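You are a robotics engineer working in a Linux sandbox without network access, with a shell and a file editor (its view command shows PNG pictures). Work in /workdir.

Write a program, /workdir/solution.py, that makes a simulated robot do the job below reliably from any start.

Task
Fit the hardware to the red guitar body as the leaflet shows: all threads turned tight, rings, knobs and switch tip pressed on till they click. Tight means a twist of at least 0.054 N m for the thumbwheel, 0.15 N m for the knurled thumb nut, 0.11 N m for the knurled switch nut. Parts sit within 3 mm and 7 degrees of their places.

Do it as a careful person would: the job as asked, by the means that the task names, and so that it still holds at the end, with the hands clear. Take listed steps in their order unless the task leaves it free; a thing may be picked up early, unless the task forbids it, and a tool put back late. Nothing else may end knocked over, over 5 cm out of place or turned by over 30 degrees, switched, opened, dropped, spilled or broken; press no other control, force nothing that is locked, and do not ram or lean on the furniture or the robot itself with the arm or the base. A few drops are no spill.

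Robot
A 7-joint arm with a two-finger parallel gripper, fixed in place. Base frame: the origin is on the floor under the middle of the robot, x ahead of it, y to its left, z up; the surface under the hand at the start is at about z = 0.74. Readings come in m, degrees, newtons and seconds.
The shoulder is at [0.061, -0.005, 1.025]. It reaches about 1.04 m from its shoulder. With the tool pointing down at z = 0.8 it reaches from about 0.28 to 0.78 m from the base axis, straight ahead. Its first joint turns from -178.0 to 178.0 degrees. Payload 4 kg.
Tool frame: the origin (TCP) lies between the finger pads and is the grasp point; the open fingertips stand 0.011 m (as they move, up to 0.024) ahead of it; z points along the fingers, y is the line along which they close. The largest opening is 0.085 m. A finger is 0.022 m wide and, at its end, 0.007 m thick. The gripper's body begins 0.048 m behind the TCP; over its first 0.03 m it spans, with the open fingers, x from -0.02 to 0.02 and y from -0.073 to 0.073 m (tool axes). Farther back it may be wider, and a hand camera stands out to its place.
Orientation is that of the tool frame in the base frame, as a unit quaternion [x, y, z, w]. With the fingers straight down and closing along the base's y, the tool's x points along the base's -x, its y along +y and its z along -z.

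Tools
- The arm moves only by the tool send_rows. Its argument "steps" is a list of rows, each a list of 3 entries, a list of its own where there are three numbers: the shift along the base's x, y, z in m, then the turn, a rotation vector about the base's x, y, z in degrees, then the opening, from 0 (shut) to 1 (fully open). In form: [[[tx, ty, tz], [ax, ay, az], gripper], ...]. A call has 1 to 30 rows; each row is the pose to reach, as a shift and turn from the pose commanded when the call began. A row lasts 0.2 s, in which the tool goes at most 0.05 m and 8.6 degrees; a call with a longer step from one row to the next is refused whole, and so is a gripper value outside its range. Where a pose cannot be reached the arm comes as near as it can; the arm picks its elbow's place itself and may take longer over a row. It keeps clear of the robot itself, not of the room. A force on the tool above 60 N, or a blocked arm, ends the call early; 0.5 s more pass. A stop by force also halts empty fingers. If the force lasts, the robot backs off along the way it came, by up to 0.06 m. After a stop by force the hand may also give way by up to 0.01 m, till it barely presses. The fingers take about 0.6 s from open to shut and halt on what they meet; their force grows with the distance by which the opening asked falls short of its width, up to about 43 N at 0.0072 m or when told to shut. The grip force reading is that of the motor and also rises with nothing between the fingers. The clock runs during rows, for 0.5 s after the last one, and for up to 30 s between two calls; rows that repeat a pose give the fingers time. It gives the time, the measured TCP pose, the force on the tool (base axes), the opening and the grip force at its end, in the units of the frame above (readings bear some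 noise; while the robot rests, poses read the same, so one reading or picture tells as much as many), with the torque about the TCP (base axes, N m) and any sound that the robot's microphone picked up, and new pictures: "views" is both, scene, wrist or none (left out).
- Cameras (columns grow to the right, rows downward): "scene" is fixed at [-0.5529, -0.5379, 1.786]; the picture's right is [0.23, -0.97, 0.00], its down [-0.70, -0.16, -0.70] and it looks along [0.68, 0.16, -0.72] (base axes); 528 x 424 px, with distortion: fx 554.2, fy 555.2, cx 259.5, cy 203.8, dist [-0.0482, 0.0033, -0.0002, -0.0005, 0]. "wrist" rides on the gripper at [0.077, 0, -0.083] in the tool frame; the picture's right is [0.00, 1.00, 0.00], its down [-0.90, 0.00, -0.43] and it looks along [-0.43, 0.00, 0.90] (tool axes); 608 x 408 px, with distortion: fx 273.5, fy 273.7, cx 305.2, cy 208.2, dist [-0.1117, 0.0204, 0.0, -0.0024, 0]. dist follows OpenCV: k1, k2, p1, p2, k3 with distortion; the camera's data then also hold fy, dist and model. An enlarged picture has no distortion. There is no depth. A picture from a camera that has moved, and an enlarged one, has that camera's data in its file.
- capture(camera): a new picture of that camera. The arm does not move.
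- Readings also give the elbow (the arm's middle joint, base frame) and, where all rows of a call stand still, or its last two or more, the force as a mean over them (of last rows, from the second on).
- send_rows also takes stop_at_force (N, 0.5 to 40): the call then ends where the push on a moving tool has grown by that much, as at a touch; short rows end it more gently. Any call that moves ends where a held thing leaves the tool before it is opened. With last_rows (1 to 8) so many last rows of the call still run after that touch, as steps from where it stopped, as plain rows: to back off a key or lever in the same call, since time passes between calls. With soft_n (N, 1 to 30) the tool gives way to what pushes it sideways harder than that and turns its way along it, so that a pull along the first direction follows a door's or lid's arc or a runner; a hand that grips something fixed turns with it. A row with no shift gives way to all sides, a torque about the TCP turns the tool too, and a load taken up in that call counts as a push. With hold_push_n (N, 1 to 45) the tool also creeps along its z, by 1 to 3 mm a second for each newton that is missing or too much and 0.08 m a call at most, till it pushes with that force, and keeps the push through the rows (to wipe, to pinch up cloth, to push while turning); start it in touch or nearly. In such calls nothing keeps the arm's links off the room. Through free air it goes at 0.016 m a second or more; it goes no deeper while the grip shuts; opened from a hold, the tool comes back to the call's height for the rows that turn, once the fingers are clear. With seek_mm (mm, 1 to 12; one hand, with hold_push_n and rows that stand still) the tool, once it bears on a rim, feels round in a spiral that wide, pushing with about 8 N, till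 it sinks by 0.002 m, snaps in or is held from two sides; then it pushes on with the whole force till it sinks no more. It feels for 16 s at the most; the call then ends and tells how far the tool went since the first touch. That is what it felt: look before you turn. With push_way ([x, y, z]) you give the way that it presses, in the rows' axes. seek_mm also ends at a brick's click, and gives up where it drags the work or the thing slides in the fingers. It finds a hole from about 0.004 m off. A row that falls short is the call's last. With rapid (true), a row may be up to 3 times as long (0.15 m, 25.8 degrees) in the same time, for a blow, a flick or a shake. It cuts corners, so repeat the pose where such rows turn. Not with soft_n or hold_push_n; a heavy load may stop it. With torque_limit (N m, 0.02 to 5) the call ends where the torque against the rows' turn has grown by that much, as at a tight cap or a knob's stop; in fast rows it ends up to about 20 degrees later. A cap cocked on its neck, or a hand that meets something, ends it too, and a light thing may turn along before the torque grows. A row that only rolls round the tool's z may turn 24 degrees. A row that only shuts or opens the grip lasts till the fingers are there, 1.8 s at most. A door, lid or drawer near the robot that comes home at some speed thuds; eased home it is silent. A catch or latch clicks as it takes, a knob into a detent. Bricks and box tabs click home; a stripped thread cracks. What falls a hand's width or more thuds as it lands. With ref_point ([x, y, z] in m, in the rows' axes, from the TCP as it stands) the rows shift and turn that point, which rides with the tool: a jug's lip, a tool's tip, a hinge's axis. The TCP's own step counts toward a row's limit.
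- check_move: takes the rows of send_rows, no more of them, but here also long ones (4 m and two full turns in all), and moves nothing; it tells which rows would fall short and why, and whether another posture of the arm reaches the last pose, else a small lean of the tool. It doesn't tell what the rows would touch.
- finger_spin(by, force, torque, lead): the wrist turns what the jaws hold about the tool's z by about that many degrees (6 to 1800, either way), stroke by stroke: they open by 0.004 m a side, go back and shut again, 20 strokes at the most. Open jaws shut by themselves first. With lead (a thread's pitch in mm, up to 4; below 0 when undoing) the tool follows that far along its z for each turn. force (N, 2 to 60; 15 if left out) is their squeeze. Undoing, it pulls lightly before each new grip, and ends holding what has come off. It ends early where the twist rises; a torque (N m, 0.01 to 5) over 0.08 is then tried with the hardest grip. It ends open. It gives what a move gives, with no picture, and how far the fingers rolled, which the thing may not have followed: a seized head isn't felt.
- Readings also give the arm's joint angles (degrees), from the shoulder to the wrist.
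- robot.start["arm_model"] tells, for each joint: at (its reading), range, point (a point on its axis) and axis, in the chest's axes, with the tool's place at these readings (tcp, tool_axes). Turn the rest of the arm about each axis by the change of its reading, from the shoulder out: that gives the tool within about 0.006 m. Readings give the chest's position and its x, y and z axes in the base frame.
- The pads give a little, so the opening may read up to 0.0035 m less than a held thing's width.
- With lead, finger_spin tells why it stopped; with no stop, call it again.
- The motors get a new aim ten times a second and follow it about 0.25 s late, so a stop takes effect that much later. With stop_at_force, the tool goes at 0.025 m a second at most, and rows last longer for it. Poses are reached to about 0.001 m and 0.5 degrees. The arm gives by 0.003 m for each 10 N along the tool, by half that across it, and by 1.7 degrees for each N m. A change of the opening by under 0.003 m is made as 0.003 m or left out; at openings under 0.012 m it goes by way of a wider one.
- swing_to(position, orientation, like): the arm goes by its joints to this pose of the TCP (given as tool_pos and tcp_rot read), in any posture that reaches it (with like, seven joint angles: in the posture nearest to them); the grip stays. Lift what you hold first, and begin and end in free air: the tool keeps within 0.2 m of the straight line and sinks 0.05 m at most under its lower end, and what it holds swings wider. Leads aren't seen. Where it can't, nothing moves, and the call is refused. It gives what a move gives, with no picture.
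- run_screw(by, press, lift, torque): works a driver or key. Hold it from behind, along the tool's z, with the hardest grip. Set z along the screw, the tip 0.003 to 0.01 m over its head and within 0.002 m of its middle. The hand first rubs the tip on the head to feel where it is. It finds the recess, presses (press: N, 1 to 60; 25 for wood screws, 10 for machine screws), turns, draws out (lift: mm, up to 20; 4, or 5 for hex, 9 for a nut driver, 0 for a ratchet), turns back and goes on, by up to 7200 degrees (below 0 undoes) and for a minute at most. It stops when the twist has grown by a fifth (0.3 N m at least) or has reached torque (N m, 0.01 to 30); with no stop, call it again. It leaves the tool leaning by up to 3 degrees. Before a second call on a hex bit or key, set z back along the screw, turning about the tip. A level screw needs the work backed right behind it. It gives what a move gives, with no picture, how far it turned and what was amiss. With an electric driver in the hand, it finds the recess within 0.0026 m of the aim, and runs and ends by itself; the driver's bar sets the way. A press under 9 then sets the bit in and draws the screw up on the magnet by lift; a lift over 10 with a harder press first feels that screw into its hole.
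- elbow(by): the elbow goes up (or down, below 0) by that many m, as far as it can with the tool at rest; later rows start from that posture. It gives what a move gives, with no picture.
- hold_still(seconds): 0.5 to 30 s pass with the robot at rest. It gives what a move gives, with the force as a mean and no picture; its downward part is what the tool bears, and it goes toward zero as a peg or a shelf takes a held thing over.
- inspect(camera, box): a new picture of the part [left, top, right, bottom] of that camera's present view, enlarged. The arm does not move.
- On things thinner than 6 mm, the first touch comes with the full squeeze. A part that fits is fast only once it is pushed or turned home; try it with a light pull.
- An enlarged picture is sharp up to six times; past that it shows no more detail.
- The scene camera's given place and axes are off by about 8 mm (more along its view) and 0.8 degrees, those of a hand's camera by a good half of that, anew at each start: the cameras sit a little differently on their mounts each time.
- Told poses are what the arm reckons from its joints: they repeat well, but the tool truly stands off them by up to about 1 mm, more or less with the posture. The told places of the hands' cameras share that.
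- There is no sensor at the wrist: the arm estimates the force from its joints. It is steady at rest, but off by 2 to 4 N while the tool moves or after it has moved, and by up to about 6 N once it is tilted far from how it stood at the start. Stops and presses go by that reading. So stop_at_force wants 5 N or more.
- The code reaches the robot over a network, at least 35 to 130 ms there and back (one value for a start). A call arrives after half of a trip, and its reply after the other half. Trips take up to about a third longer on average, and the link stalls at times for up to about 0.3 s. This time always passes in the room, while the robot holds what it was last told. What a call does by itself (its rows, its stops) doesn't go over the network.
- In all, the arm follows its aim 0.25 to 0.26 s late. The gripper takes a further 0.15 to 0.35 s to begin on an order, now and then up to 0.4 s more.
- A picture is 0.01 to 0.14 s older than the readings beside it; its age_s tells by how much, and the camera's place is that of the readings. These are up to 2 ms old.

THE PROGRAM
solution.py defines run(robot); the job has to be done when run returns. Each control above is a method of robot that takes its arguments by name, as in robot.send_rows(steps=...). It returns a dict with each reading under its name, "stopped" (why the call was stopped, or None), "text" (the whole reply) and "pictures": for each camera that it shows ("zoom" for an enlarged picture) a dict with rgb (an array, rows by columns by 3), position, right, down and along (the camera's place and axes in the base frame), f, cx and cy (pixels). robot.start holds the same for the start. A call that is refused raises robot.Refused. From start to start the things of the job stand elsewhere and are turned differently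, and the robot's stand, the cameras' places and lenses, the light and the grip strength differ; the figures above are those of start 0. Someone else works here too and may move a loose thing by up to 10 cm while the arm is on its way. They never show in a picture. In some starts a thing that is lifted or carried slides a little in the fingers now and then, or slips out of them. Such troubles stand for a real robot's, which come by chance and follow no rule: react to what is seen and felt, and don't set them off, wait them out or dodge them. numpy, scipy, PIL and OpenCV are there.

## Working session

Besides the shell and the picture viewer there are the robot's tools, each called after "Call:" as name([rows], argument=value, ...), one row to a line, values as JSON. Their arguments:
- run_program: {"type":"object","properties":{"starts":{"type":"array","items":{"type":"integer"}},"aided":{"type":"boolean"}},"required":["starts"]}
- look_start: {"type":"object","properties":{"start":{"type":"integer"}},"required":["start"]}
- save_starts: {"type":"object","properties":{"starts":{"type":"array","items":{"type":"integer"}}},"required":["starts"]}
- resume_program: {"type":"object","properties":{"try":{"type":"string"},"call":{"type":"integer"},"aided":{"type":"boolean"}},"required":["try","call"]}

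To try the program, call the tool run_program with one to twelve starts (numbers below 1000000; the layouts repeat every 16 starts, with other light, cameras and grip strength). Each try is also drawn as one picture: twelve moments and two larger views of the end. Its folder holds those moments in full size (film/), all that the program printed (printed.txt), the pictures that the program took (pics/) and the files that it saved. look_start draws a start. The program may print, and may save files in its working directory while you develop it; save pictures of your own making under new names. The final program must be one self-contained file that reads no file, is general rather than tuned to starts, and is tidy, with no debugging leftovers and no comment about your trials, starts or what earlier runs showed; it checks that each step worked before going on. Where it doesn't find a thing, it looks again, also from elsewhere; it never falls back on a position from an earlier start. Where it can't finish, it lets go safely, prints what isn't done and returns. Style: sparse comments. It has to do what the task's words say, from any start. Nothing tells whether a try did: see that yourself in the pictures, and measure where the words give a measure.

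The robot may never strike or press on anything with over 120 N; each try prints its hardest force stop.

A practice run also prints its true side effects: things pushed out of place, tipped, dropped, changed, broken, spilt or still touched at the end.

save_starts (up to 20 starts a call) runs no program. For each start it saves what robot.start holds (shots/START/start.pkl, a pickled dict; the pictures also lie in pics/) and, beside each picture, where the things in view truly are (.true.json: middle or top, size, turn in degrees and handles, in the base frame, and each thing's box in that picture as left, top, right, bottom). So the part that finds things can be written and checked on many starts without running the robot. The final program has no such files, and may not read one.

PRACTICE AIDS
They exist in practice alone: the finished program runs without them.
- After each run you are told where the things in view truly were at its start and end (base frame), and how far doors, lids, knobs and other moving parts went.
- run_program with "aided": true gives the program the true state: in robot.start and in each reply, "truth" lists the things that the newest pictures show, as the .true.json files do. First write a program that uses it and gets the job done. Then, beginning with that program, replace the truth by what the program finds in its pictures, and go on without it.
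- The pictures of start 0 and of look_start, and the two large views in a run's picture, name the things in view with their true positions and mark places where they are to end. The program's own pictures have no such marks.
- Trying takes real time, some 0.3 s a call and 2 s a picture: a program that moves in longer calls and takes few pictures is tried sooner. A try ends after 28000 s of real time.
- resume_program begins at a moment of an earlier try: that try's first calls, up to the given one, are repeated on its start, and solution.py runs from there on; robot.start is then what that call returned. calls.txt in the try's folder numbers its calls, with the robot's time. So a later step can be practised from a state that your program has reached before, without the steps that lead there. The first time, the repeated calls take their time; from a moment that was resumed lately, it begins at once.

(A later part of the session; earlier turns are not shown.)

```bash
cd /workdir; cat src/10_geometry.py src/20_view.py src/30_shapes.py src/35_kinds.py
```

```text
"""Fits the hardware to the red guitar body in the leaflet's order."""
from collections import namedtuple
from functools import lru_cache
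from itertools import islice, product

import cv2
import numpy as np
from scipy import fft, ndimage
from scipy.spatial import ConvexHull
from scipy.spatial.transform import Rotation

MM = 1e-3
TABLE_Z = 0.74
BODY_HEIGHT = 0.046
UP = np.array([0.0, 0.0, 1.0])


class Setback(Exception):
    """A step did not work out; it may be tried again."""


class Defeat(Exception):
    """The job cannot be finished."""


# ---------------------------------------------------------------- geometry

def frame(p=(0, 0, 0), rot=None):
    T = np.eye(4)
    T[:3, 3] = p
    if rot is not None:
        T[:3, :3] = rot
    return T


def rotation(vector):
    return cv2.Rodrigues(np.asarray(vector, float))[0]


def rotvec(R):
    return Rotation.from_matrix(R[:3, :3]).as_rotvec()


def about(axis, degrees):
    return frame(rot=rotation(np.eye(3)[axis] * np.radians(degrees)))


def level(p, yaw=0.0):
    return frame(p) @ about(2, yaw)


def nudge(v):
    return frame(v[:3], rotation(v[3:6]))


def inverse(T):
    return frame(-T[:3, :3].T @ T[:3, 3], T[:3, :3].T)


def carried(T, points):
    return np.asarray(points) @ T[:3, :3].T + T[:3, 3]


def lifted(T, height):
    return frame(UP * height) @ T


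def unit(v):
    return v / (np.linalg.norm(v, axis=-1, keepdims=True) + 1e-18)


def wrapped(degrees, period=360.0):
    return (degrees + period / 2) % period - period / 2


def heading(v):
    return np.degrees(np.arctan2(v[1], v[0]))


def tilt_of(T):
    return np.degrees(np.arccos(np.clip(abs(T[2, 2]), 0, 1)))


def posture(T):
    """How a part lies: 0 on its foot, 1 on its side, 2 upside down."""
    return int(T[2, 2] < 0.5) + int(T[2, 2] < -0.5)


def apart(A, B):
    return np.linalg.norm(A[:3, 3] - B[:3, 3])


def alike(A, B, distance, degrees):
    return apart(A, B) < distance and np.degrees(np.linalg.norm(rotvec(A @ inverse(B)))) < degrees


def arc(a, b):
    """Rotation vector that takes direction a to b the short way."""
    axis = np.cross(a, b) + (0, -1e-9, 0)
    return unit(axis) * np.arctan2(np.linalg.norm(axis), np.dot(a, b))


def pointing(p, yaw, lean=0.0):
    """Tool pose, fingers down, camera side toward yaw; lean tips the fingers toward that side."""
    return level(p, yaw) @ about(0, 180) @ about(1, lean)


def circle(diameter, x=0.0, y=0.0, n=36):
    t = np.arange(n) * 2 * np.pi / n
    return np.c_[x + diameter / 2 * np.cos(t), y + diameter / 2 * np.sin(t)]


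def rounded(a, b, r, x=0.0, y=0.0):
    corners = []
    for k, (sx, sy) in enumerate([(1, 1), (-1, 1), (-1, -1), (1, -1)]):
        t = np.linspace(0, np.pi / 2, 7) + k * np.pi / 2
        corners.append(np.c_[x + sx * (a / 2 - r) + r * np.cos(t), y + sy * (b / 2 - r) + r * np.sin(t)])
    return np.vstack(corners)


def along(outline, z, step):
    """Evenly spaced points and tangents (m) on a closed outline given in mm."""
    ring = np.vstack([outline, outline[:1]]).astype(float)
    s = np.r_[0, np.cumsum(np.linalg.norm(np.diff(ring, axis=0), axis=1))]
    n = max(12, int(s[-1] / step))
    at = (np.arange(n) + 0.5) * s[-1] / n

    def point(t):
        return np.c_[np.interp(t % s[-1], s, ring[:, 0]), np.interp(t % s[-1], s, ring[:, 1]), np.full(n, z)]
    return point(at) * MM, unit(point(at + 0.3) - point(at - 0.3))


def padded(points, margin):
    return np.vstack([points + (x, y, 0) for x in (-margin, margin) for y in (-margin, margin)])


def grid(xs, ys, z=0.0):
    x, y = np.meshgrid(xs, ys)
    return np.stack([x, y, np.full_like(x, z, dtype=float)], axis=-1)


# ---------------------------------------------------------------- pictures

NOMINAL_MOUNT = frame([0.077, 0, -0.0824]) @ about(1, -25.47) @ about(2, 90)


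def told_pose(picture):
    axes = np.array([picture[k] for k in ("right", "down", "along")]).T
    return frame(picture["position"], Rotation.from_matrix(axes).as_matrix())


class View:
    """A picture and the pose of its camera."""

    def __init__(self, picture, camera, tool=None, opening=None):
        self.rgb = picture["rgb"]
        self.smooth = cv2.GaussianBlur(self.rgb.astype(np.float32), (0, 0), 0.9)
        self.size = np.array(self.rgb.shape[1::-1])
        self.f = picture["f"]
        self.centre = np.array([picture["cx"], picture["cy"]])
        self.k = picture.get("dist", (0, 0))[:2]
        self.camera, self.tool, self.opening = camera, tool, opening
        self.screens = []
        self.clear = np.ones(self.rgb.shape[:2], np.uint8)
        if tool is not None:
            for box in finger_boxes(opening, 0.001):
                self.blank(carried(tool, box))

    def blank(self, corners):
        hull = cv2.convexHull(np.clip(self.project(corners), -9000, 9000).astype(np.int32))
        cv2.fillConvexPoly(self.clear, hull, 0)

    def project(self, points, camera=None):
        q = carried(inverse(self.camera if camera is None else camera), points)
        n = q[..., :2] / np.maximum(q[..., 2:], 0.005)
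        if self.k[0]:
            r2 = np.minimum((n * n).sum(-1, keepdims=True), 2.0)
            n = n * (1 + self.k[0] * r2 + self.k[1] * r2 * r2)
        return n * self.f + self.centre

    def shows(self, uv, margin=3):
        inside = ((uv >= margin) & (uv < self.size - 1 - margin)).all(-1)
        i = np.clip(uv, 0, self.size - 1).astype(int)
        return inside & (self.clear[i[..., 1], i[..., 0]] > 0)

    def screened(self, points):
        """Which points lie behind the posed shapes listed in screens."""
        hidden = np.zeros(len(points), bool)
        for shape, pose in self.screens:
            back = inverse(pose)
            for solid in shape.solids:
                hidden |= solid.hides(carried(back, points), carried(back, self.camera[:3, 3]))
        return hidden

    def sample(self, uv):
        flat = uv.astype(np.float32).reshape(len(uv), -1, 2)
        colours = cv2.remap(self.smooth, flat, None, cv2.INTER_LINEAR, borderMode=cv2.BORDER_REPLICATE)
        return colours.reshape(uv.shape[:-1] + (3,))

    def rectified(self, points):
        uv = self.project(points)
        return self.sample(uv), self.shows(uv)


def fingertip(opening):
    """How far the fingertips stand ahead of the TCP."""
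    return 0.0104 + np.sqrt(0.0575 ** 2 - (opening / 2 - 0.0055) ** 2) - 0.044


def box(x, y, z):
    return np.array([(a, b, c) for a in x for b in y for c in z], float)


def finger_boxes(opening, grow=0.0):
    """Corners of convex pieces that enclose the two fingers, in the tool frame, from the tips back."""
    tip, y = fingertip(opening), opening / 2

    def section(x, inner, outer, z):
        return box([-x - grow, x + grow], [inner - grow / 2, outer + grow], [z + grow])
    heel, knee = section(0.0135, y, y + 0.021, tip - 0.034), section(0.02, y, y + 0.033, tip - 0.046)
    pieces = [(section(0.011, y, y + 0.0075, tip), section(0.011, y, y + 0.0075, tip - 0.038)),
              (section(0.008, y + 0.006, y + 0.014, tip - 0.009), heel), (heel, knee),
              (knee, section(0.02, 0, y / 3 + 0.063, -0.075)),
              (section(0.02, 0, y / 3 + 0.063, -0.075), section(0.02, 0, y / 3 + 0.055, -0.097))]
    return [np.vstack(piece) * (1, side, 1) for piece in pieces for side in (1, -1)]


def correlate(field, templates):
    """Slides each centred template over the field."""
    h, w = field.shape
    size = [fft.next_fast_len(n + len(templates[0])) for n in (h, w)]
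    spectrum = fft.fft2(field.astype(np.complex64), size)
    for template in templates:
        c = len(template) // 2
        kernel = fft.fft2(np.conj(template[::-1, ::-1]).astype(np.complex64), size)
        yield fft.ifft2(spectrum * kernel).real[c:c + h, c:c + w]


# ---------------------------------------------------------------- shapes (mm, z up from the foot)

class Solid:
    """A convex prism, or a cone where the upper outline is scaled.

    Foot tells whether the lower rim shows, and top whether the upper one is sharp enough to show from above.
    """

    def __init__(self, outline, z0, z1, taper=1.0, step=1.5, foot=True, top=True):
        self.outline, self.z0, self.z1, self.foot, self.top = np.asarray(outline, float), z0, z1, foot, top
        self.lower, self.tangent = along(self.outline, z0, step)
        middle = self.outline.mean(0) * MM
        self.upper = np.c_[middle + (self.lower[:, :2] - middle) * taper, np.full(len(self.lower), z1 * MM)]
        self.normal = unit(np.cross(self.tangent, self.upper - self.lower))
        self.round = np.ptp(np.linalg.norm(self.outline - self.outline.mean(0), axis=1)) < 0.1
        self.rungs = np.linspace(0, 1, int((z1 - z0) / step) + 2)[1:-1, None]
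        thin = max(1, len(self.lower) // 40)
        self.corners = np.vstack([self.lower[::thin], self.upper[::thin]])
        self.planes = np.unique(ConvexHull(self.corners).equations.round(6), axis=0)

    def edges(self, eye):
        facing = ((eye - self.lower) * self.normal).sum(1)
        front, from_side = facing > 0, abs(unit(eye)[2]) < 0.6
        top = (front | (eye[2] > self.z1 * MM)) & (self.top or unit(eye)[2] < 0.6)
        foot = (front | (eye[2] < self.z0 * MM)) & self.foot
        yield self.upper[top], self.tangent[top]
        yield self.lower[foot], self.tangent[foot]
        if self.round or from_side:
            for i in np.flatnonzero(front != np.roll(front, 1)):
                w = facing[i] / (facing[i] - facing[i - 1])
                a, b = ((1 - w) * ring[i] + w * ring[i - 1] for ring in (self.lower, self.upper))
                yield a + self.rungs * (b - a), np.tile(unit(b - a), (len(self.rungs), 1))

    def hides(self, points, eye):
        depth = points @ self.planes[:, :3].T + self.planes[:, 3] + 0.3 * MM
        rate = (eye - points) @ self.planes[:, :3].T
        t = -depth / np.where(np.abs(rate) < 1e-12, 1e-12, rate)
        return np.where(rate < 0, t, 0).max(1).clip(0) < np.where(rate >= 0, t, 1).min(1)


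class Shape:
    """Solids, and lines drawn on their tops and under their foot (holes, studs)."""

    def __init__(self, solids, marks=(), step=1.2, under=()):
        self.solids = solids
        self.marks = [along(outline, z, step) for outline, z in marks]
        self.under = [along(outline, z, step) for outline, z in under]

    def edges(self, eye):
        groups = [(None, p, t) for p, t in self.marks if eye[2] > p[0, 2]]
        groups += [(None, p, t) for p, t in self.under if eye[2] < p[0, 2]]
        groups += [(solid, p, t) for solid in self.solids for p, t in solid.edges(eye)]
        points, tangents = [], []
        for owner, p, t in groups:
            for solid in self.solids:
                if solid is not owner and len(p):
                    free = ~solid.hides(p, eye)
                    p, t = p[free], t[free]
            points.append(p)
            tangents.append(t)
        return np.vstack(points), np.vstack(tangents)


BODY_OUTLINE = np.array([
    (-225, 9), (-224, -38), (-221, -57), (-216, -75), (-204, -103), (-190, -123), (-178, -135), (-167, -142),
    (-142, -154), (-114, -159), (-98, -158), (-85, -156), (-59, -148), (-40, -138), (-6, -116), (5, -110), (15, -107),
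    (23, -106), (36, -107), (72, -118), (96, -122), (117, -121), (131, -117), (149, -105), (152, -99), (151, -90),
    (148, -84), (142, -77), (131, -71), (116, -65), (110, -61), (105, -54), (105, -46), (107, -43), (113, -40),
    (147, -38), (153, -33), (155, -14), (154, 30), (150, 37), (142, 42), (141, 49), (149, 57), (168, 69), (176, 77),
    (181, 87), (183, 95), (183, 101), (181, 107), (173, 116), (158, 124), (150, 127), (129, 129), (107, 128),
    (92, 125), (44, 109), (33, 108), (21, 109), (10, 112), (-8, 119), (-38, 138), (-54, 145), (-83, 154), (-101, 157),
    (-115, 157), (-131, 156), (-144, 153), (-163, 145), (-182, 131), (-191, 122), (-201, 108), (-213, 82),
    (-222, 49)], float)
STUDS = [(-133, 41), (-133, -41)]
POSTS = [(-89, 37), (-89, -37)]
SWITCH = (129, 92)
POTS = [(-177, -84), (-134, -113), (-83, -113), (-35, -92)]
PEGS = [(5, -61), (53, -84), (93, -69)]
CAVITIES = [(-45, 0), (45, 0)]
CAVITY_DEPTH = 20
NECK_POCKET = rounded(78, 54, 4, 119, 0), -16
MAT = rounded(429, 331, 12, -21, 0), 4
FREE_PATCHES = [(-183, 5), (15, 76), (-105, 103)]
TABLE_PATCHES = [*product(range(-415, -270, 28), range(-145, 210, 32)), *product(range(240, 381, 28), range(-145, 60, 32))]
RIMS = {at: (rounded(39.3, 71.3, 3, *at), 0) for at in CAVITIES}
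CAVITY_RIMS = Shape([], RIMS.values(), step=2.5)
CAVITY_WALLS = Shape([Solid(rounded(*block, 0.1, x + dx, dy), -CAVITY_DEPTH, 0, step=10) for x, _ in CAVITIES
                      for block, dx, dy in [((24, 120), -31.7, 0), ((24, 120), 31.7, 0),
                                            ((80, 40), 0, -55.7), ((80, 40), 0, 55.7)]])


def collar(at, diameter, z0, z1):
    return [Solid(circle(diameter, *at), z0, z1, step=0.8, foot=False)]


def pin(at, diameter, z0, z1, chamfer, top):
    return collar(at, diameter, z0, z1 - chamfer) + [
        Solid(circle(diameter, *at), z1 - chamfer, z1, top / diameter, 0.6, foot=False)]


FITTINGS = {at: collar(at, 13.4, 0, 2.1) + pin(at, 7.9, 2.1, 21.1, 1.6, 6) for at in STUDS}
FITTINGS.update({at: collar(at, 9.4, 0, 3.1) + pin(at, 4, 3.1, 19.1, 1.3, 2) for at in POSTS})
FITTINGS.update({at: collar(at, 10.5, 0, 7.2) + pin(at, 4.4, 7.2, 13.2, 1.3, 2.6) for at in PEGS})
FITTINGS.update({at: pin(at, 6, 2.3, 12.2, 1.3, 4.2) for at in POTS})
FITTINGS[SWITCH] = pin(SWITCH, 11.7, 0, 9, 1.3, 10) + collar(SWITCH, 5.9, 9, 12.1) + pin(SWITCH, 3.6, 12.1, 21, 1.1, 2.2)
BODY_FEATURES = Shape(sum(FITTINGS.values(), []), RIMS.values())
BODY_LINES = Shape([Solid(BODY_OUTLINE, -42, -4, step=2)], [(BODY_OUTLINE * 0.98, 0), (NECK_POCKET[0], 0)], 2)
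TABLE_LINES = Shape([], [MAT, (rounded(899, 580, 1, -20, 93), 0), (rounded(421, 240, 1, -20, 295), 0)], 2)


def disc(diameter, height, hole):
    return Shape([Solid(circle(diameter), 0, height, step=0.8)], [(circle(hole), height)], 0.8, [(circle(hole), 0)])


def holes(diameter, places, z):
    return [(circle(diameter, *at), z) for at in places]


GUARD_OUTLINE = np.array([
    (-59, 10), (-56.4, 2.9), (-50.7, -4.7), (-43.6, -10), (-34.3, -13.6), (-22.1, -16.4), (0, -20.4), (20.7, -23.6),
    (37.9, -25.3), (49.3, -25.3), (55.7, -22.9), (59.6, -17.9), (59.4, -10.7), (56.4, -1.4), (50.7, 7.9),
    (43.9, 16.1), (33.6, 20.1), (17.9, 23.1), (0, 24.4), (-22, 24.4), (-42.1, 23.1), (-53.6, 20.7), (-59.6, 16.7)])
GUARD_HOLES = [(-43.8, 12.4), (4.2, -10.6), (44.2, 4.4)]
POLES = [(x, y) for x in (-9, 9) for y in (-25, -15, -5, 5, 15, 25)]
SADDLES = [rounded(5.1, 8.3, 0.5, 0, y) for y in np.arange(-2.5, 3) * 10.5]


def rest(a, b, pegs):
    """A dark plate with stepped pegs."""
    solids = [Solid(rounded(a, b, 0.1), 0, 1.3, foot=False)]
    for x, y, shoulder, pin in pegs:
        solids += [Solid(circle(shoulder, x, y), 1.3, 8, foot=False), Solid(circle(pin, x, y), 8, 13, foot=False)]
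    return Shape(solids)


def blue(rgb):
    return rgb[2] > 1.45 * rgb[0]


def red(rgb):
    return (rgb[0] > 1.3 * rgb[1]) & (rgb[1] - rgb[2] < 0.2 * (rgb[0] - rgb[2]))


def orange(rgb):
    return rgb[0] > 1.2 * rgb[1] and rgb[0] > 1.9 * rgb[2]


def golden(rgb):
    return rgb[0] > 1.5 * rgb[2]


def neutral(rgb):
    return not blue(rgb) and not golden(rgb)


def dark(rgb):
    return neutral(rgb) and rgb.mean() < 135


def pale(rgb):
    return neutral(rgb) and rgb.mean() > 120


class Kind:
    """A sort of thing. Period is the turn after which it looks the same, 0 where it is round."""

    def __init__(self, name, count, shape, period, tint=None, perch=0, reversible=False, lies=0):
        self.name, self.count, self.shape, self.period, self.tint = name, count, shape, period, tint
        self.perch, self.reversible = perch * MM, reversible
        self.corners = np.vstack([solid.corners for solid in shape.solids])
        self.inside = np.vstack([self.corners * (s, s, 1) for s in (1, 0.7, 0.4, 0.1)])
        self.height = self.corners[:, 2].max()
        self.width, self.length = sorted(np.ptp(self.corners[:, :2], axis=0))
        self.middle = frame(UP * self.height / 2)
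        self.postures = [np.eye(4), self.resting((-1, 0, 0)), self.resting(-UP)]
        self.preferred = self.postures[lies:] + self.postures[:lies]
        self.lying = self.preferred[0]
        self.radius = np.linalg.norm(carried(self.lying, self.corners)[:, :2], axis=1).max()

    def resting(self, up):
        """Its pose on the ground over the origin with the given direction of its own upward."""
        pose = frame(rot=rotation(arc(up, UP))) @ inverse(self.middle)
        return lifted(pose, -carried(pose, self.corners)[:, 2].min())

    def tipped(self, lying):
        """A pose from which it falls into a posture, over an edge along its length."""
        return self.resting((about(1, 32) @ lying)[2, :3])

    def plain(self, pose):
        """The one of a pose's look-alikes that has its top up if it can, and its -x side above its +x side."""
        if self.reversible and pose[2, 2] < 0:
            pose = pose @ self.middle @ about(1, 180) @ inverse(self.middle)
        turn = heading(-pose[2])
        return pose @ about(2, turn - wrapped(turn, self.period) if self.period else turn)


WHEEL = Kind("thumbwheel", 2, disc(17.8, 5, 4.6), 0, perch=4, reversible=True)
THUMB_NUT = Kind("thumb nut", 2, disc(20.8, 10, 8.6), 0, reversible=True)
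SWITCH_NUT = Kind("switch nut", 1, disc(18.8, 6.5, 12.6), 0, reversible=True)
WASHER = Kind("switch washer", 1, disc(36, 2, 12.8), 0, pale, perch=6, reversible=True)
KNOB = Kind("knob", 4, Shape([Solid(circle(24.85), 0, 12.9, 0.99, 0.8)], step=0.5, under=[(circle(6.6), 0)]), 0)
TIP = Kind("switch tip", 1, Shape([Solid(circle(9.3), 0, 14.4, step=0.6), Solid(circle(9.3), 14.4, 17.5, 0.57, 0.6, False)],
                                  step=0.6, under=[(circle(4.2), 0)]), 0, orange, lies=1)
PAD = Kind("pad", 2, Shape([Solid(rounded(37.2, 69.1, 3.5), 0.8, 7.8)]), 180, blue, reversible=True)
PICKUP = Kind("pickup", 2, Shape([Solid(rounded(37.7, 69.6, 4), 0.7, 21.5)], holes(4.9, POLES, 22.2), 2.0), 180, neutral)
RING = Kind("ring", 2, Shape([Solid(rounded(47.6, 87.7, 3.2), 0.3, 7)], [(rounded(39.2, 71.2, 3), 7)], 1.5,
                             [(rounded(39.2, 71.2, 3), 0.3)]), 180, pale, reversible=True)
TAILPIECE = Kind("tailpiece", 1, Shape(
    [Solid(rounded(18.4, 103, 9.1), 0, 7.6), Solid(rounded(15.5, 57, 2), 7.6, 14.5, foot=False, top=False)],
    holes(9.1, [(0, -41), (0, 41)], 7.6), 0.7, holes(9.1, [(0, -41), (0, 41)], 0)), 180)
BRIDGE = Kind("bridge", 1, Shape(
    [Solid(rounded(11.9, 87.2, 5.9), 0, 10)] + [Solid(saddle, 10, 12.8, foot=False) for saddle in SADDLES],
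    holes(5, [(0, -37), (0, 37)], 10), 0.6, holes(5, [(0, -37), (0, 37)], 0)), 180)
GUARD = Kind("pickguard", 1, Shape([Solid(GUARD_OUTLINE, 0.6, 2.5)], holes(5, GUARD_HOLES, 2.5), 0.5), 360, pale, 8)
KINDS = [GUARD, RING, PICKUP, PAD, TAILPIECE, BRIDGE, WASHER, THUMB_NUT, SWITCH_NUT, WHEEL, KNOB, TIP]
RESTS = [Kind("strip", 2, rest(23.8, 73.5, [(0, 24.7, 14, 7), (0, -25.3, 10.6, 3)]), 360, dark),
         Kind("plate", 1, rest(78.5, 73.5, [(-27.3, -15, 19, 11), (27, -24.8, 16, 11), (20.4, 24.7, 8.6, 3)]),
              360, dark)]
```

```bash
cd /workdir; cat src/40_fit.py src/45_find.py src/47_hunt.py
```

```text
# ---------------------------------------------------------------- fitting shapes to pictures

def edge_field(rgb, seen, soft):
    """Saturated edge strength with twice the edge's direction as its phase."""
    gx, gy = (cv2.Sobel(rgb, cv2.CV_32F, *d) / 8 for d in ((1, 0), (0, 1)))
    z = (gx * gx - gy * gy).sum(-1) + 2j * (gx * gy).sum(-1)
    return z / (np.abs(z) + soft ** 2) * cv2.erode(seen.astype(np.uint8), np.ones((3, 3)))


def edge_template(points, tangents, step, radius):
    template = np.zeros((2 * radius + 1,) * 2, np.complex64)
    uv = points[:, :2] / step + radius
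    phase = -np.exp(2j * np.arctan2(tangents[:, 1], tangents[:, 0])) / len(uv)
    i, w = np.floor(uv).astype(int), uv % 1
    for a in (0, 1):
        for b in (0, 1):
            np.add.at(template, (i[:, 1] + b, i[:, 0] + a), phase * abs(1 - a - w[:, 0]) * abs(1 - b - w[:, 1]))
    return template


class Match:
    """The visible edges of a posed shape, paired with edges in a view."""

    def __init__(self, view, shape, pose, reach):
        self.view = view
        eye = carried(inverse(pose), view.camera[:3, 3])
        points, tangents = shape.edges(eye)
        uv = view.project(carried(pose, points))
        seen = view.shows(uv) & ~view.screened(carried(pose, points))
        self.points, uv = points[seen], uv[seen]
        self.scale = view.f / np.linalg.norm(eye - points.mean(0))
        self.reach = max(2.0, reach * self.scale)
        if len(uv):
            way = unit(view.project(carried(pose, self.points + 1e-4 * tangents[seen])) - uv)
            self.normal = way[:, ::-1] * (1, -1)
            self.pair(uv)

    def pair(self, uv):
        d = np.arange(-self.reach - 1.5, self.reach + 1.6, 0.5)
        line = uv[:, None] + d[:, None] * self.normal[:, None]
        side = 1.5 * self.normal[:, None, ::-1] * (-1, 1)
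        colours = sum(self.view.sample(line + k * side) for k in (-1, 0, 1)) / 3
        g = np.linalg.norm(colours[:, 2:] - colours[:, :-2], axis=2)
        mid, d = g[:, 1:-1], d[2:-2]
        peaks = ((mid >= g[:, 2:]) & (mid >= g[:, :-2])) * mid
        i, n = (np.sqrt(peaks) * np.exp(-(d / self.reach) ** 2)).argmax(1), np.arange(len(uv))
        a, b, c = g[n, i], g[n, i + 1], g[n, i + 2]
        self.offset = d[i] + 0.5 * np.clip(0.5 * (a - c) / np.minimum(a - 2 * b + c, -1e-6), -1, 1)
        self.target = uv + self.offset[:, None] * self.normal
        self.ridges = peaks ** 2 / (peaks ** 2 + 25)
        self.weight = self.ridges[n, i]

    def misses(self, pose, camera=None):
        return ((self.view.project(carried(pose, self.points), camera) - self.target) * self.normal).sum(1)

    def merits(self, shifts, blur):
        """Summed edge strength for rows of shifts (px) along the normals."""
        sigma = max(1.2, 2 * blur * self.scale)
        ridges = ndimage.gaussian_filter1d(self.ridges, sigma, mode="constant") * sigma * 2.5
        columns = np.clip(np.round(2 * (shifts + self.reach - 0.5)).astype(int), 0, ridges.shape[1] - 1)
        return np.minimum(ridges, 1)[np.arange(len(ridges)), columns].sum(1)


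def matches_of(views, shape, pose, reach):
    return [m for m in (Match(view, shape, pose, reach * MM) for view in views) if len(m.points)]


def slopes(function, x):
    return np.array([function(x + e) - function(x - e) for e in np.eye(len(x)) * 1e-6]).T / 2e-6


def settle(misses, weight, scale, x, centre, spread, rounds=3):
    """Robust least squares with a Gaussian prior on x."""
    for _ in range(rounds):
        r, J = misses(x), slopes(misses, x)
        w = weight / (scale ** 2 + r ** 2)
        x = x - np.linalg.solve(J.T @ (J * w[:, None]) + np.diag(spread ** -2.0),
                                J.T @ (w * r) + (x - centre) / spread ** 2)
    return x


def scatter(matches, posed, spread):
    """The best of many trial poses, drawn ever closer together."""
    random, best = np.random.default_rng(0), np.zeros(6)
    rates = [slopes(lambda v: m.misses(posed(v)), best) for m in matches]
    count = sum(len(m.points) for m in matches)
    for width, blur in ((1.0, 0.35), (0.45, 0.22), (0.2, 0.12)):
        trials = np.vstack([best, best + random.normal(size=(1200, 6)) * spread * width])
        merit = sum(m.merits(trials @ J.T, blur * MM) for m, J in zip(matches, rates)) / count
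        best = trials[(merit - 0.004 * ((trials / spread) ** 2).sum(1)).argmax()]
    return best


def edge_hits(views, shape, pose, slack=1.0):
    """How well the pictures bear out each point on the shape's visible edges."""
    return np.concatenate([np.zeros(0)] + [m.weight * (np.abs(m.offset) < slack * max(1.0, 0.35 * MM * m.scale))
                                           for m in matches_of(views, shape, pose, 0.7 * slack)])


def support(views, shape, pose):
    hits = edge_hits(views, shape, pose)
    return hits.mean() if len(hits) > 15 else 0.0


def refine(views, shape, pose, spread, axes=np.eye(4), search=True):
    """Fits a pose; spread is its doubt in mm and degrees along axes given in the shape's frame."""
    spread = np.maximum(np.r_[np.multiply(spread[:3], MM), np.radians(spread[3:])], 1e-6)
    x, before, after = np.zeros(6), pose @ axes, inverse(axes)

    def posed(v):
        return before @ nudge(v) @ after
    matches = matches_of(views, shape, pose, 3 * spread[:3].max() / MM + 2) if search else []
    if matches:
        x = scatter(matches, posed, spread)
    for reach in (0.9, 0.6, 0.4):
        matches = matches_of(views, shape, posed(x), reach)
        if matches:
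            x = settle(lambda v: np.concatenate([m.misses(posed(v)) for m in matches]),
                       np.concatenate([m.weight for m in matches]),
                       np.concatenate([np.full(len(m.points), max(0.6, m.reach / 4)) for m in matches]),
                       x, np.zeros(6), spread, rounds=2)
    return posed(x)


def rough_body(view):
    """The body's pose from its red silhouette."""
    step = 0.006
    xs, ys = np.arange(-0.7, 1.1, step), np.arange(-1.0, 1.0, step)
    rgb, seen = view.rectified(grid(xs, ys, TABLE_Z + 0.8 * BODY_HEIGHT))
    red = np.clip((rgb[..., 0] / (rgb[..., 1:].max(-1) + 8) - 1.15) / 0.35, 0, 1)
    yaws = np.arange(-180, 180, 3)
    templates = []
    for yaw in yaws:
        corners = BODY_OUTLINE @ about(2, yaw)[:2, :2].T * MM / step + 45
        inside = cv2.fillPoly(np.zeros((91, 91), np.uint8), [np.int32(np.round(corners))], 1)
        templates.append((2.0 * inside - cv2.dilate(inside, np.ones((7, 7)))) / inside.sum())
    scores = correlate((2 * red - 1) * seen, templates)
    score, yaw, at = max((s.max(), yaw, s.argmax()) for yaw, s in zip(yaws, scores))
    row, col = divmod(at, len(xs))
    return score, level([xs[col], ys[row], TABLE_Z + BODY_HEIGHT], yaw)


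def locate_body(view, guess, reach=0.03, turn=8, heights=range(-20, 21, 4)):
    """The body's pose from the rims of its two pickup cavities."""
    step = 0.001
    span = np.arange(-0.08 - reach, 0.08 + reach, step)
    points, tangents = CAVITY_RIMS.edges(UP)
    yaws = np.arange(-turn, turn + 0.1, 1.0)
    templates = [edge_template(carried(about(2, a), points), carried(about(2, a), tangents), step, 80) for a in yaws]
    found = []
    for z in np.multiply(heights, MM):
        field = edge_field(*view.rectified(carried(guess, grid(span, span, z))), soft=6)
        _, yaw, at = max((s.max(), yaw, s.argmax()) for yaw, s in zip(yaws, correlate(field, templates)))
        row, col = divmod(at, len(span))
        pose = refine([view], CAVITY_RIMS, guess @ level([span[col], span[row], z], yaw), (1, 1, 3, 0.5, 0.5, 0.7))
        found.append((support([view], CAVITY_RIMS, pose), pose))
    return max(found, key=lambda f: f[0])


def calibrate(views, poses):
    """The hand camera's mount and the body's pose that suit all the views."""
    def mount(v):
        return NOMINAL_MOUNT @ nudge(v[:6])

    def body(v):
        return start @ nudge(v[6:])
    start = level(np.r_[np.mean([T[:2, 3] for T in poses], 0), TABLE_Z + BODY_HEIGHT], heading(poses[0][:3, 0]))
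    matches = [Match(view, CAVITY_RIMS, pose, 0.6 * MM) for view, pose in zip(views, poses)]
    spread = np.r_[[0.005] * 3, [0.01] * 3, 0.05, 0.05, 2e-5, 2e-5, 2e-5, 0.1]
    x = np.zeros(12)
    for scale in (30, 5, 1):
        x = settle(lambda v: np.concatenate([m.misses(body(v), m.view.tool @ mount(v)) for m in matches]),
                   np.concatenate([m.weight for m in matches]), scale, x, np.zeros(12), spread)
    error = max(np.median(np.abs(m.misses(body(x), m.view.tool @ mount(x)))) / m.scale for m in matches)
    return mount(x), body(x), error



# ---------------------------------------------------------------- finding parts

class Part:
    """A thing of some kind, where it was last seen."""

    def __init__(self, kind, pose, views=(), likeness=1.0):
        self.kind, self.pose, self.views, self.misses, self.hinders = kind, pose, [], 0, False
        if views:
            self.score = (likeness + support(views, kind.shape, pose)) / 2
            self.colour = colour_of(views, kind, pose)

    @property
    def middle(self):
        return carried(self.pose, UP * self.kind.height / 2)

    @property
    def on_body(self):
        return self.middle[2] > TABLE_Z + 0.025

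    def gap_to(self, other):
        """The distance between the two parts' outlines as seen from above."""
        a, b = (carried(part.pose, part.kind.corners)[:, :2] for part in (self, other))
        hull = cv2.convexHull(np.float32((a[:, None] - b).reshape(-1, 2) / MM))
        return -cv2.pointPolygonTest(hull, (0, 0), True) * MM

    def clashes(self, other):
        """Whether the two sightings cannot both be true."""
        kinds = {self.kind, other.kind}
        if len(kinds) > 1 and (kinds & set(RESTS) or RING in kinds and not kinds & {PAD, PICKUP}):
            return False
        small, large = sorted((self, other), key=lambda part: part.kind.radius)
        outline = carried(large.pose, large.kind.corners)[:, :2] / MM
        inside = cv2.pointPolygonTest(cv2.convexHull(np.float32(outline)), tuple(small.middle[:2] / MM), True)
        return inside > -0.2 * small.kind.width / MM


def mosaic_edges(views, points):
    field = np.zeros(points.shape[:2], np.complex64)
    for view in views:
        rgb, seen = view.rectified(points)
        if seen.any():
            edges = edge_field(rgb, seen, soft=5)
            field = np.where(np.abs(edges) > np.abs(field), edges, field)
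    return field


def colour_of(views, kind, pose):
    """Median colour of a part's upper side."""
    scale = {RING: (0.9, 0.91, 1), TIP: (0.5, 0.5, 0.5)}.get(kind, (0.82, 0.82, 1))
    points = carried(pose, kind.shape.solids[0].upper * scale)
    colours = np.vstack([rgb[seen] for rgb, seen in (view.rectified(points) for view in views)])
    return np.median(colours, 0) if len(colours) else np.full(3, np.nan)


def candidates(views, kind, region, half, count):
    """Likely poses of a kind lying within half (x, y) of a level frame on the surface."""
    step = np.clip(kind.radius / 18, 0.0006, 0.0016)
    points, tangents = kind.shape.edges(carried(inverse(kind.lying), 10 * UP))
    points, tangents = carried(kind.lying, points), tangents @ kind.lying[:3, :3].T
    z = 0.006 if kind is TIP else kind.shape.solids[0].z1 * MM
    face = (np.abs(points[:, 2] - z) < (0.01 if kind is TIP else 0.001)) & (np.abs(tangents[:, 2]) < 0.7)
    period = 180 if kind in RESTS else 360 if kind is TIP else kind.period
    yaws = np.arange(0, period or 1, np.degrees(1.6 * step / kind.radius))
    radius = int(kind.radius / step) + 3
    templates = [edge_template(carried(about(2, a), points[face]), carried(about(2, a), tangents[face]), step, radius)
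                 for a in yaws]
    xs, ys = (np.arange(-h - kind.radius, h + kind.radius, step) for h in half)
    field = mosaic_edges(views, carried(region, grid(xs, ys, z + kind.perch)))
    best, turn = np.full(field.shape, -1.0), np.zeros(field.shape)
    for yaw, score in zip(yaws, correlate(field, templates)):
        turn[score > best] = yaw
        best = np.maximum(best, score)
    found = []
    while len(found) < count and best.max() > 0.4:
        row, col = divmod(best.argmax(), len(xs))
        pose = region @ level([xs[col], ys[row], kind.perch], turn[row, col]) @ kind.lying
        if kind.tint is None or kind.tint(colour_of(views, kind, pose)):
            found.append((best.max(), pose))
        cv2.circle(best, (int(col), int(row)), int(0.008 / step), -1.0, -1)
    return found


def fit_part(views, kind, pose, floor, leeway):
    """Fits a loose part: flat on the floor or on a rest, unless a tilted pose does better by the leeway."""
    pose = kind.plain(pose)
    lying = kind.postures[posture(pose)]
    axes = kind.middle @ frame(rot=lying[:3, :3].T)
    centre = pose @ axes
    turn = min(8.0, np.degrees(0.001 / kind.radius)) if kind.period or posture(pose) == 1 else 0
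    snug = (1, 1, 0.25, 0.1, 0.1, turn)
    lowest = min(floor, carried(pose, kind.corners)[:, 2].min()) - 0.001

    def flat(z, yaw=0):
        return level(np.r_[centre[:2, 3], floor + z], heading(centre[:3, 0]) + yaw) @ lying

    def rated(start, spread, bonus):
        fit = refine(views, kind.shape, start, spread, axes)
        sunk = max(0.0, lowest - carried(fit, kind.corners)[:, 2].min())
        return support(views, kind.shape, fit) + bonus - 0.1 * sunk / MM, fit
    fits = [rated(flat(z), snug, leeway - z) for z in ((0, 0.0013, 0.008) if kind.perch else (0,))]
    if kind in RESTS or kind is TIP:
        fits.append(rated(flat(0, 180), snug, leeway))
    if kind not in RESTS and max(merit for merit, _ in fits) < 0.97:
        fits.append(rated(pose, (1, 1, 2, 3, 3, turn), 0))
        for a in np.arange(6 * (kind in (WHEEL, WASHER))) * np.pi / 3:
            tipped = nudge(np.radians(25 if kind is WHEEL else 12) * np.r_[0, 0, 0, np.cos(a), np.sin(a), 0])
            fits.append(rated(flat(0.004) @ axes @ tipped @ inverse(axes), (0.7, 0.7, 1, 5, 5, 0), 0))
    return kind.plain(max(fits, key=lambda fit: fit[0])[1])


def sightings(views, kinds, region, half, leeway=0.3):
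    found = []
    for kind in kinds:
        for likeness, pose in candidates(views, kind, region, half, kind.count + 1):
            if likeness > 0.45:
                found.append(Part(kind, fit_part(views, kind, pose, region[2, 3], leeway), views, likeness))
    return found


def sifted(found, known=()):
    """The best sightings that agree with each other, with what is known and with the number of each kind."""
    kept = list(known)
    for part in sorted(found, key=lambda p: -p.score):
        have = sum(other.kind is part.kind for other in kept)
        if part.score > 0.6 and have < part.kind.count and not any(part.clashes(other) for other in kept):
            kept.append(part)
    return kept[len(known):]


# ---------------------------------------------------------------- finding a part that has tumbled

SLACK, CAP, CHANCE = 1.5, 1.3, 0.35


def attitudes(kind):
    """Ways in which a part can be tipped against a line of sight, and how likely they are."""
    rolls = range(-45, 46, 15) if kind is GUARD else range(0, 91 if kind.reversible else 181, 15)
    pitches = range(-42, 43, 14) if kind.period else (0,)
    return [(about(0, pitch) @ about(1, roll) @ inverse(kind.middle), 1 - 0.004 * abs(pitch))
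            for roll, pitch in product(rolls, pitches)]


def distinct(kind, poses, count):
    """The first few poses that differ from each other."""
    ends = [(0, 0, 0), (0, 0, kind.height)] + [(0, y * kind.length / 2, 0) for y in (-1, 1) if kind.period]
    kept = []
    for pose in poses:
        marks = carried(pose, ends)
        if all(np.linalg.norm(marks[:, None] - other, axis=2).min(1).max() > 0.003 + kind.radius / 10
               or pose[:3, 2] @ known[:3, 2] < 0.95 for known, other in kept):
            kept.append((pose, marks))
            if len(kept) == count:
                break
    return [pose for pose, _ in kept]


class Hunt:
    """Searches a view from above for a part in any attitude, among known parts."""

    def __init__(self, view, kind, relief, known):
        self.view, self.kind, self.relief, self.eye = view, kind, relief, view.camera[:3, 3]
        self.turn, self.full = np.degrees(0.001 / kind.radius), len(kind.shape.edges(UP)[0])
        self.familiar = np.zeros(view.clear.shape, np.uint8)
        scenery = [(BODY_FEATURES, relief.body, 1), (BODY_LINES, relief.body, 2), (TABLE_LINES, relief.table, 2)]
        for shape, pose, margin in scenery + [(part.kind.shape, part.pose, 1) for part in known]:
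            radius = round(margin * MM * view.f / (self.eye[2] - pose[2, 3]))
            for u, v in np.clip(view.project(self.edges(shape, pose)), -99, 9999).round().astype(int).tolist():
                cv2.circle(self.familiar, (u, v), radius, 1, -1)

    def edges(self, shape, pose):
        return carried(pose, shape.edges(carried(inverse(pose), self.eye))[0])

    def explained(self, points):
        i = np.clip(self.view.project(points).round(), 0, self.view.size - 1).astype(int)
        return self.familiar[i[..., 1], i[..., 0]]

    def strange_edges(self, points):
        rgb, seen = self.view.rectified(points)
        strength = np.hypot(*(np.linalg.norm(cv2.Sobel(rgb, cv2.CV_32F, *d), axis=2) for d in ((1, 0), (0, 1))))
        crest = strength / (cv2.dilate(strength, np.ones((3, 3))) + 1e-6)
        return edge_field(rgb, seen, soft=5) * np.sqrt(crest) * (1 - 0.75 * self.explained(points))

    def tinted(self, pose):
        """Whether the colours inside a pose's outline could be the part's."""
        kind = self.kind
        scale = (0.9, 0.91, 1) if kind is RING else (0.8, 0.8, 0.6)
        rgb, seen = self.view.rectified(carried(pose, kind.shape.solids[0].upper[::3] * scale))
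        if not seen.any() or np.mean(red(rgb[seen].T)) > 0.3:
            return False
        return kind.tint is None or kind.tint(np.median(rgb[seen], 0))

    def glimpses(self, centre, half):
        """Rough poses within half of a point, the likeliest first."""
        kind = self.kind
        ground = self.relief.heights(grid(*(c + np.linspace(-half, half, 25) for c in centre[:2])), 0)
        heights = np.array([np.percentile(ground, 97) + 0.012 + kind.radius / 3, ground.min() + 0.003])
        facing = frame(self.eye, rotation(arc(UP, unit(self.eye - centre))))
        near, far = (self.eye[2] - heights) / facing[2, 2]
        depths = np.linspace(near, far, int(2 + (far - near) / min(0.025, 0.0007 / kind.radius)))
        step = np.clip(kind.radius / 16, 0.0006, 0.0018)
        radius, inner = int(1.1 * np.hypot(kind.radius, kind.height / 2) / step) + 3, int(half / step)
        n = fft.next_fast_len(2 * (inner + radius) + 1)
        span = (np.arange(n) - inner - radius) * step
        planes = [facing @ frame(-depth * UP) for depth in depths]
        spectra = fft.fft2(np.complex64([self.strange_edges(carried(plane, grid(span, span))) for plane in planes]))
        peaks = []
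        for attitude, odds in attitudes(kind):
            points, tangents = kind.shape.edges(carried(inverse(attitude), UP * depths.mean()))
            points, tangents = carried(attitude, points), tangents @ attitude[:3, :3].T
            broadside = np.abs(tangents[:, 2]) < 0.85
            points, tangents = (points / (1 - points[:, 2:] / depths.mean()))[broadside], tangents[broadside]
            for yaw in np.arange(0, 360, np.degrees(1.8 * step / kind.radius) if kind.period else 12):
                turn = about(2, yaw)
                template = edge_template(carried(turn, points), carried(turn, tangents), step, radius)
                scores = fft.ifft2(spectra * np.conj(fft.fft2(template, (n, n)))).real
                scores = scores[:, :2 * inner + 1, :2 * inner + 1]
                i, row, col = np.unravel_index(scores.argmax(), scores.shape)
                pose = planes[i] @ frame(np.r_[col - inner, row - inner, 0] * step) @ turn @ attitude
                peaks.append((scores.max() * odds * len(points) ** 0.3, pose))
        return (pose for _, pose in sorted(peaks, key=lambda peak: -peak[0]) if self.tinted(pose))

    def merit(self, views, pose, weight=1.0):
        """The evidence of a pose's edges, less where it is buried, afloat or on known edges."""
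        kind, slack = self.kind, 0.004 if len(views) > 1 else 0.015
        corners, edges = carried(pose, kind.corners), self.edges(kind.shape, pose)
        buried = np.mean(self.relief.heights(corners, 0) - corners[:, 2] > slack)
        afloat = max(0.0, -self.relief.depth(carried(pose, kind.inside), 3) - slack)
        borrowed = max(0.0, self.explained(edges).mean() - 0.45)
        hits = edge_hits(views, kind.shape, pose, SLACK)
        share = min(len(hits) / len(views) / self.full, CAP) ** weight
        return (CHANCE + (hits.mean() - CHANCE) * share - 0.5 * buried - 20 * afloat - borrowed) if len(hits) > 15 else 0.0

    def grounded(self, pose):
        """Poses flat on the ground that the view could take for this one."""
        kind, middle = self.kind, carried(pose, UP * self.kind.height / 2)
        if kind.period:
            yaw = heading(pose[:3, 1]) - 90
        else:
            yaw = heading(pose[:3, 2])
        floors = np.percentile(self.relief.heights(carried(pose, kind.inside), 0), (30, 80), method="lower")
        for floor, lying, turn in product(set(floors.round(3)), kind.postures[:3 - kind.reversible], (0, 180)):
            if not turn or posture(lying) == 1 and not kind.reversible or kind.period == 360:
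                z = floor + (lying @ kind.middle)[2, 3]
                spot = self.eye + (middle - self.eye) * (z - self.eye[2]) / (middle[2] - self.eye[2])
                yield level(np.r_[spot[:2], floor], yaw + turn) @ lying

    def narrowed(self, views, poses, spread, count):
        """The best few of the poses, fitted with a spread along and across the line of sight."""
        def fitted(pose):
            sight = rotation(arc(UP, unit(self.eye - pose[:3, 3])))
            return refine(views, self.kind.shape, pose, spread, self.kind.middle @ frame(rot=pose[:3, :3].T @ sight))
        return distinct(self.kind, sorted(map(fitted, poses), key=lambda pose: -self.merit(views, pose)), count)

    def suspects(self, centre, half):
        """Groups of likely poses, one for each spot that is worth a closer look."""
        poses = distinct(self.kind, self.glimpses(centre, half), 40)
        poses = self.narrowed([self.view], poses, (0.7, 0.7, 4, 5, 5, self.turn), 20)
        while poses and self.merit([self.view], poses[0], 0.3) > 0.5:
            close = [np.linalg.norm((pose - poses[0])[:2, 3]) < 0.025 for pose in poses]
            yield [pose for pose, near in zip(poses, close) if near]
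            poses = [pose for pose, near in zip(poses, close) if not near]

    def confirmed(self, poses, side_views):
        """The part in the pose that views from the side bear out best."""
        views = [self.view] + side_views
        flat = distinct(self.kind, [flat for pose in poses[:4] for flat in self.grounded(pose)], 16)
        poses = (self.narrowed(views, poses, (0.7, 0.7, 6, 3, 3, self.turn / 2), 5)
                 + self.narrowed(views, flat, (2, 2, 1, 1, 1, self.turn), 3))
        pose, = self.narrowed(views, poses, (1, 1, 1.5, 6, 6, self.turn), 1)
        part = Part(self.kind, self.kind.plain(pose), views)
        part.views, part.score = views, self.merit(views, pose, 0.3) * self.tinted(pose)
        return part
```

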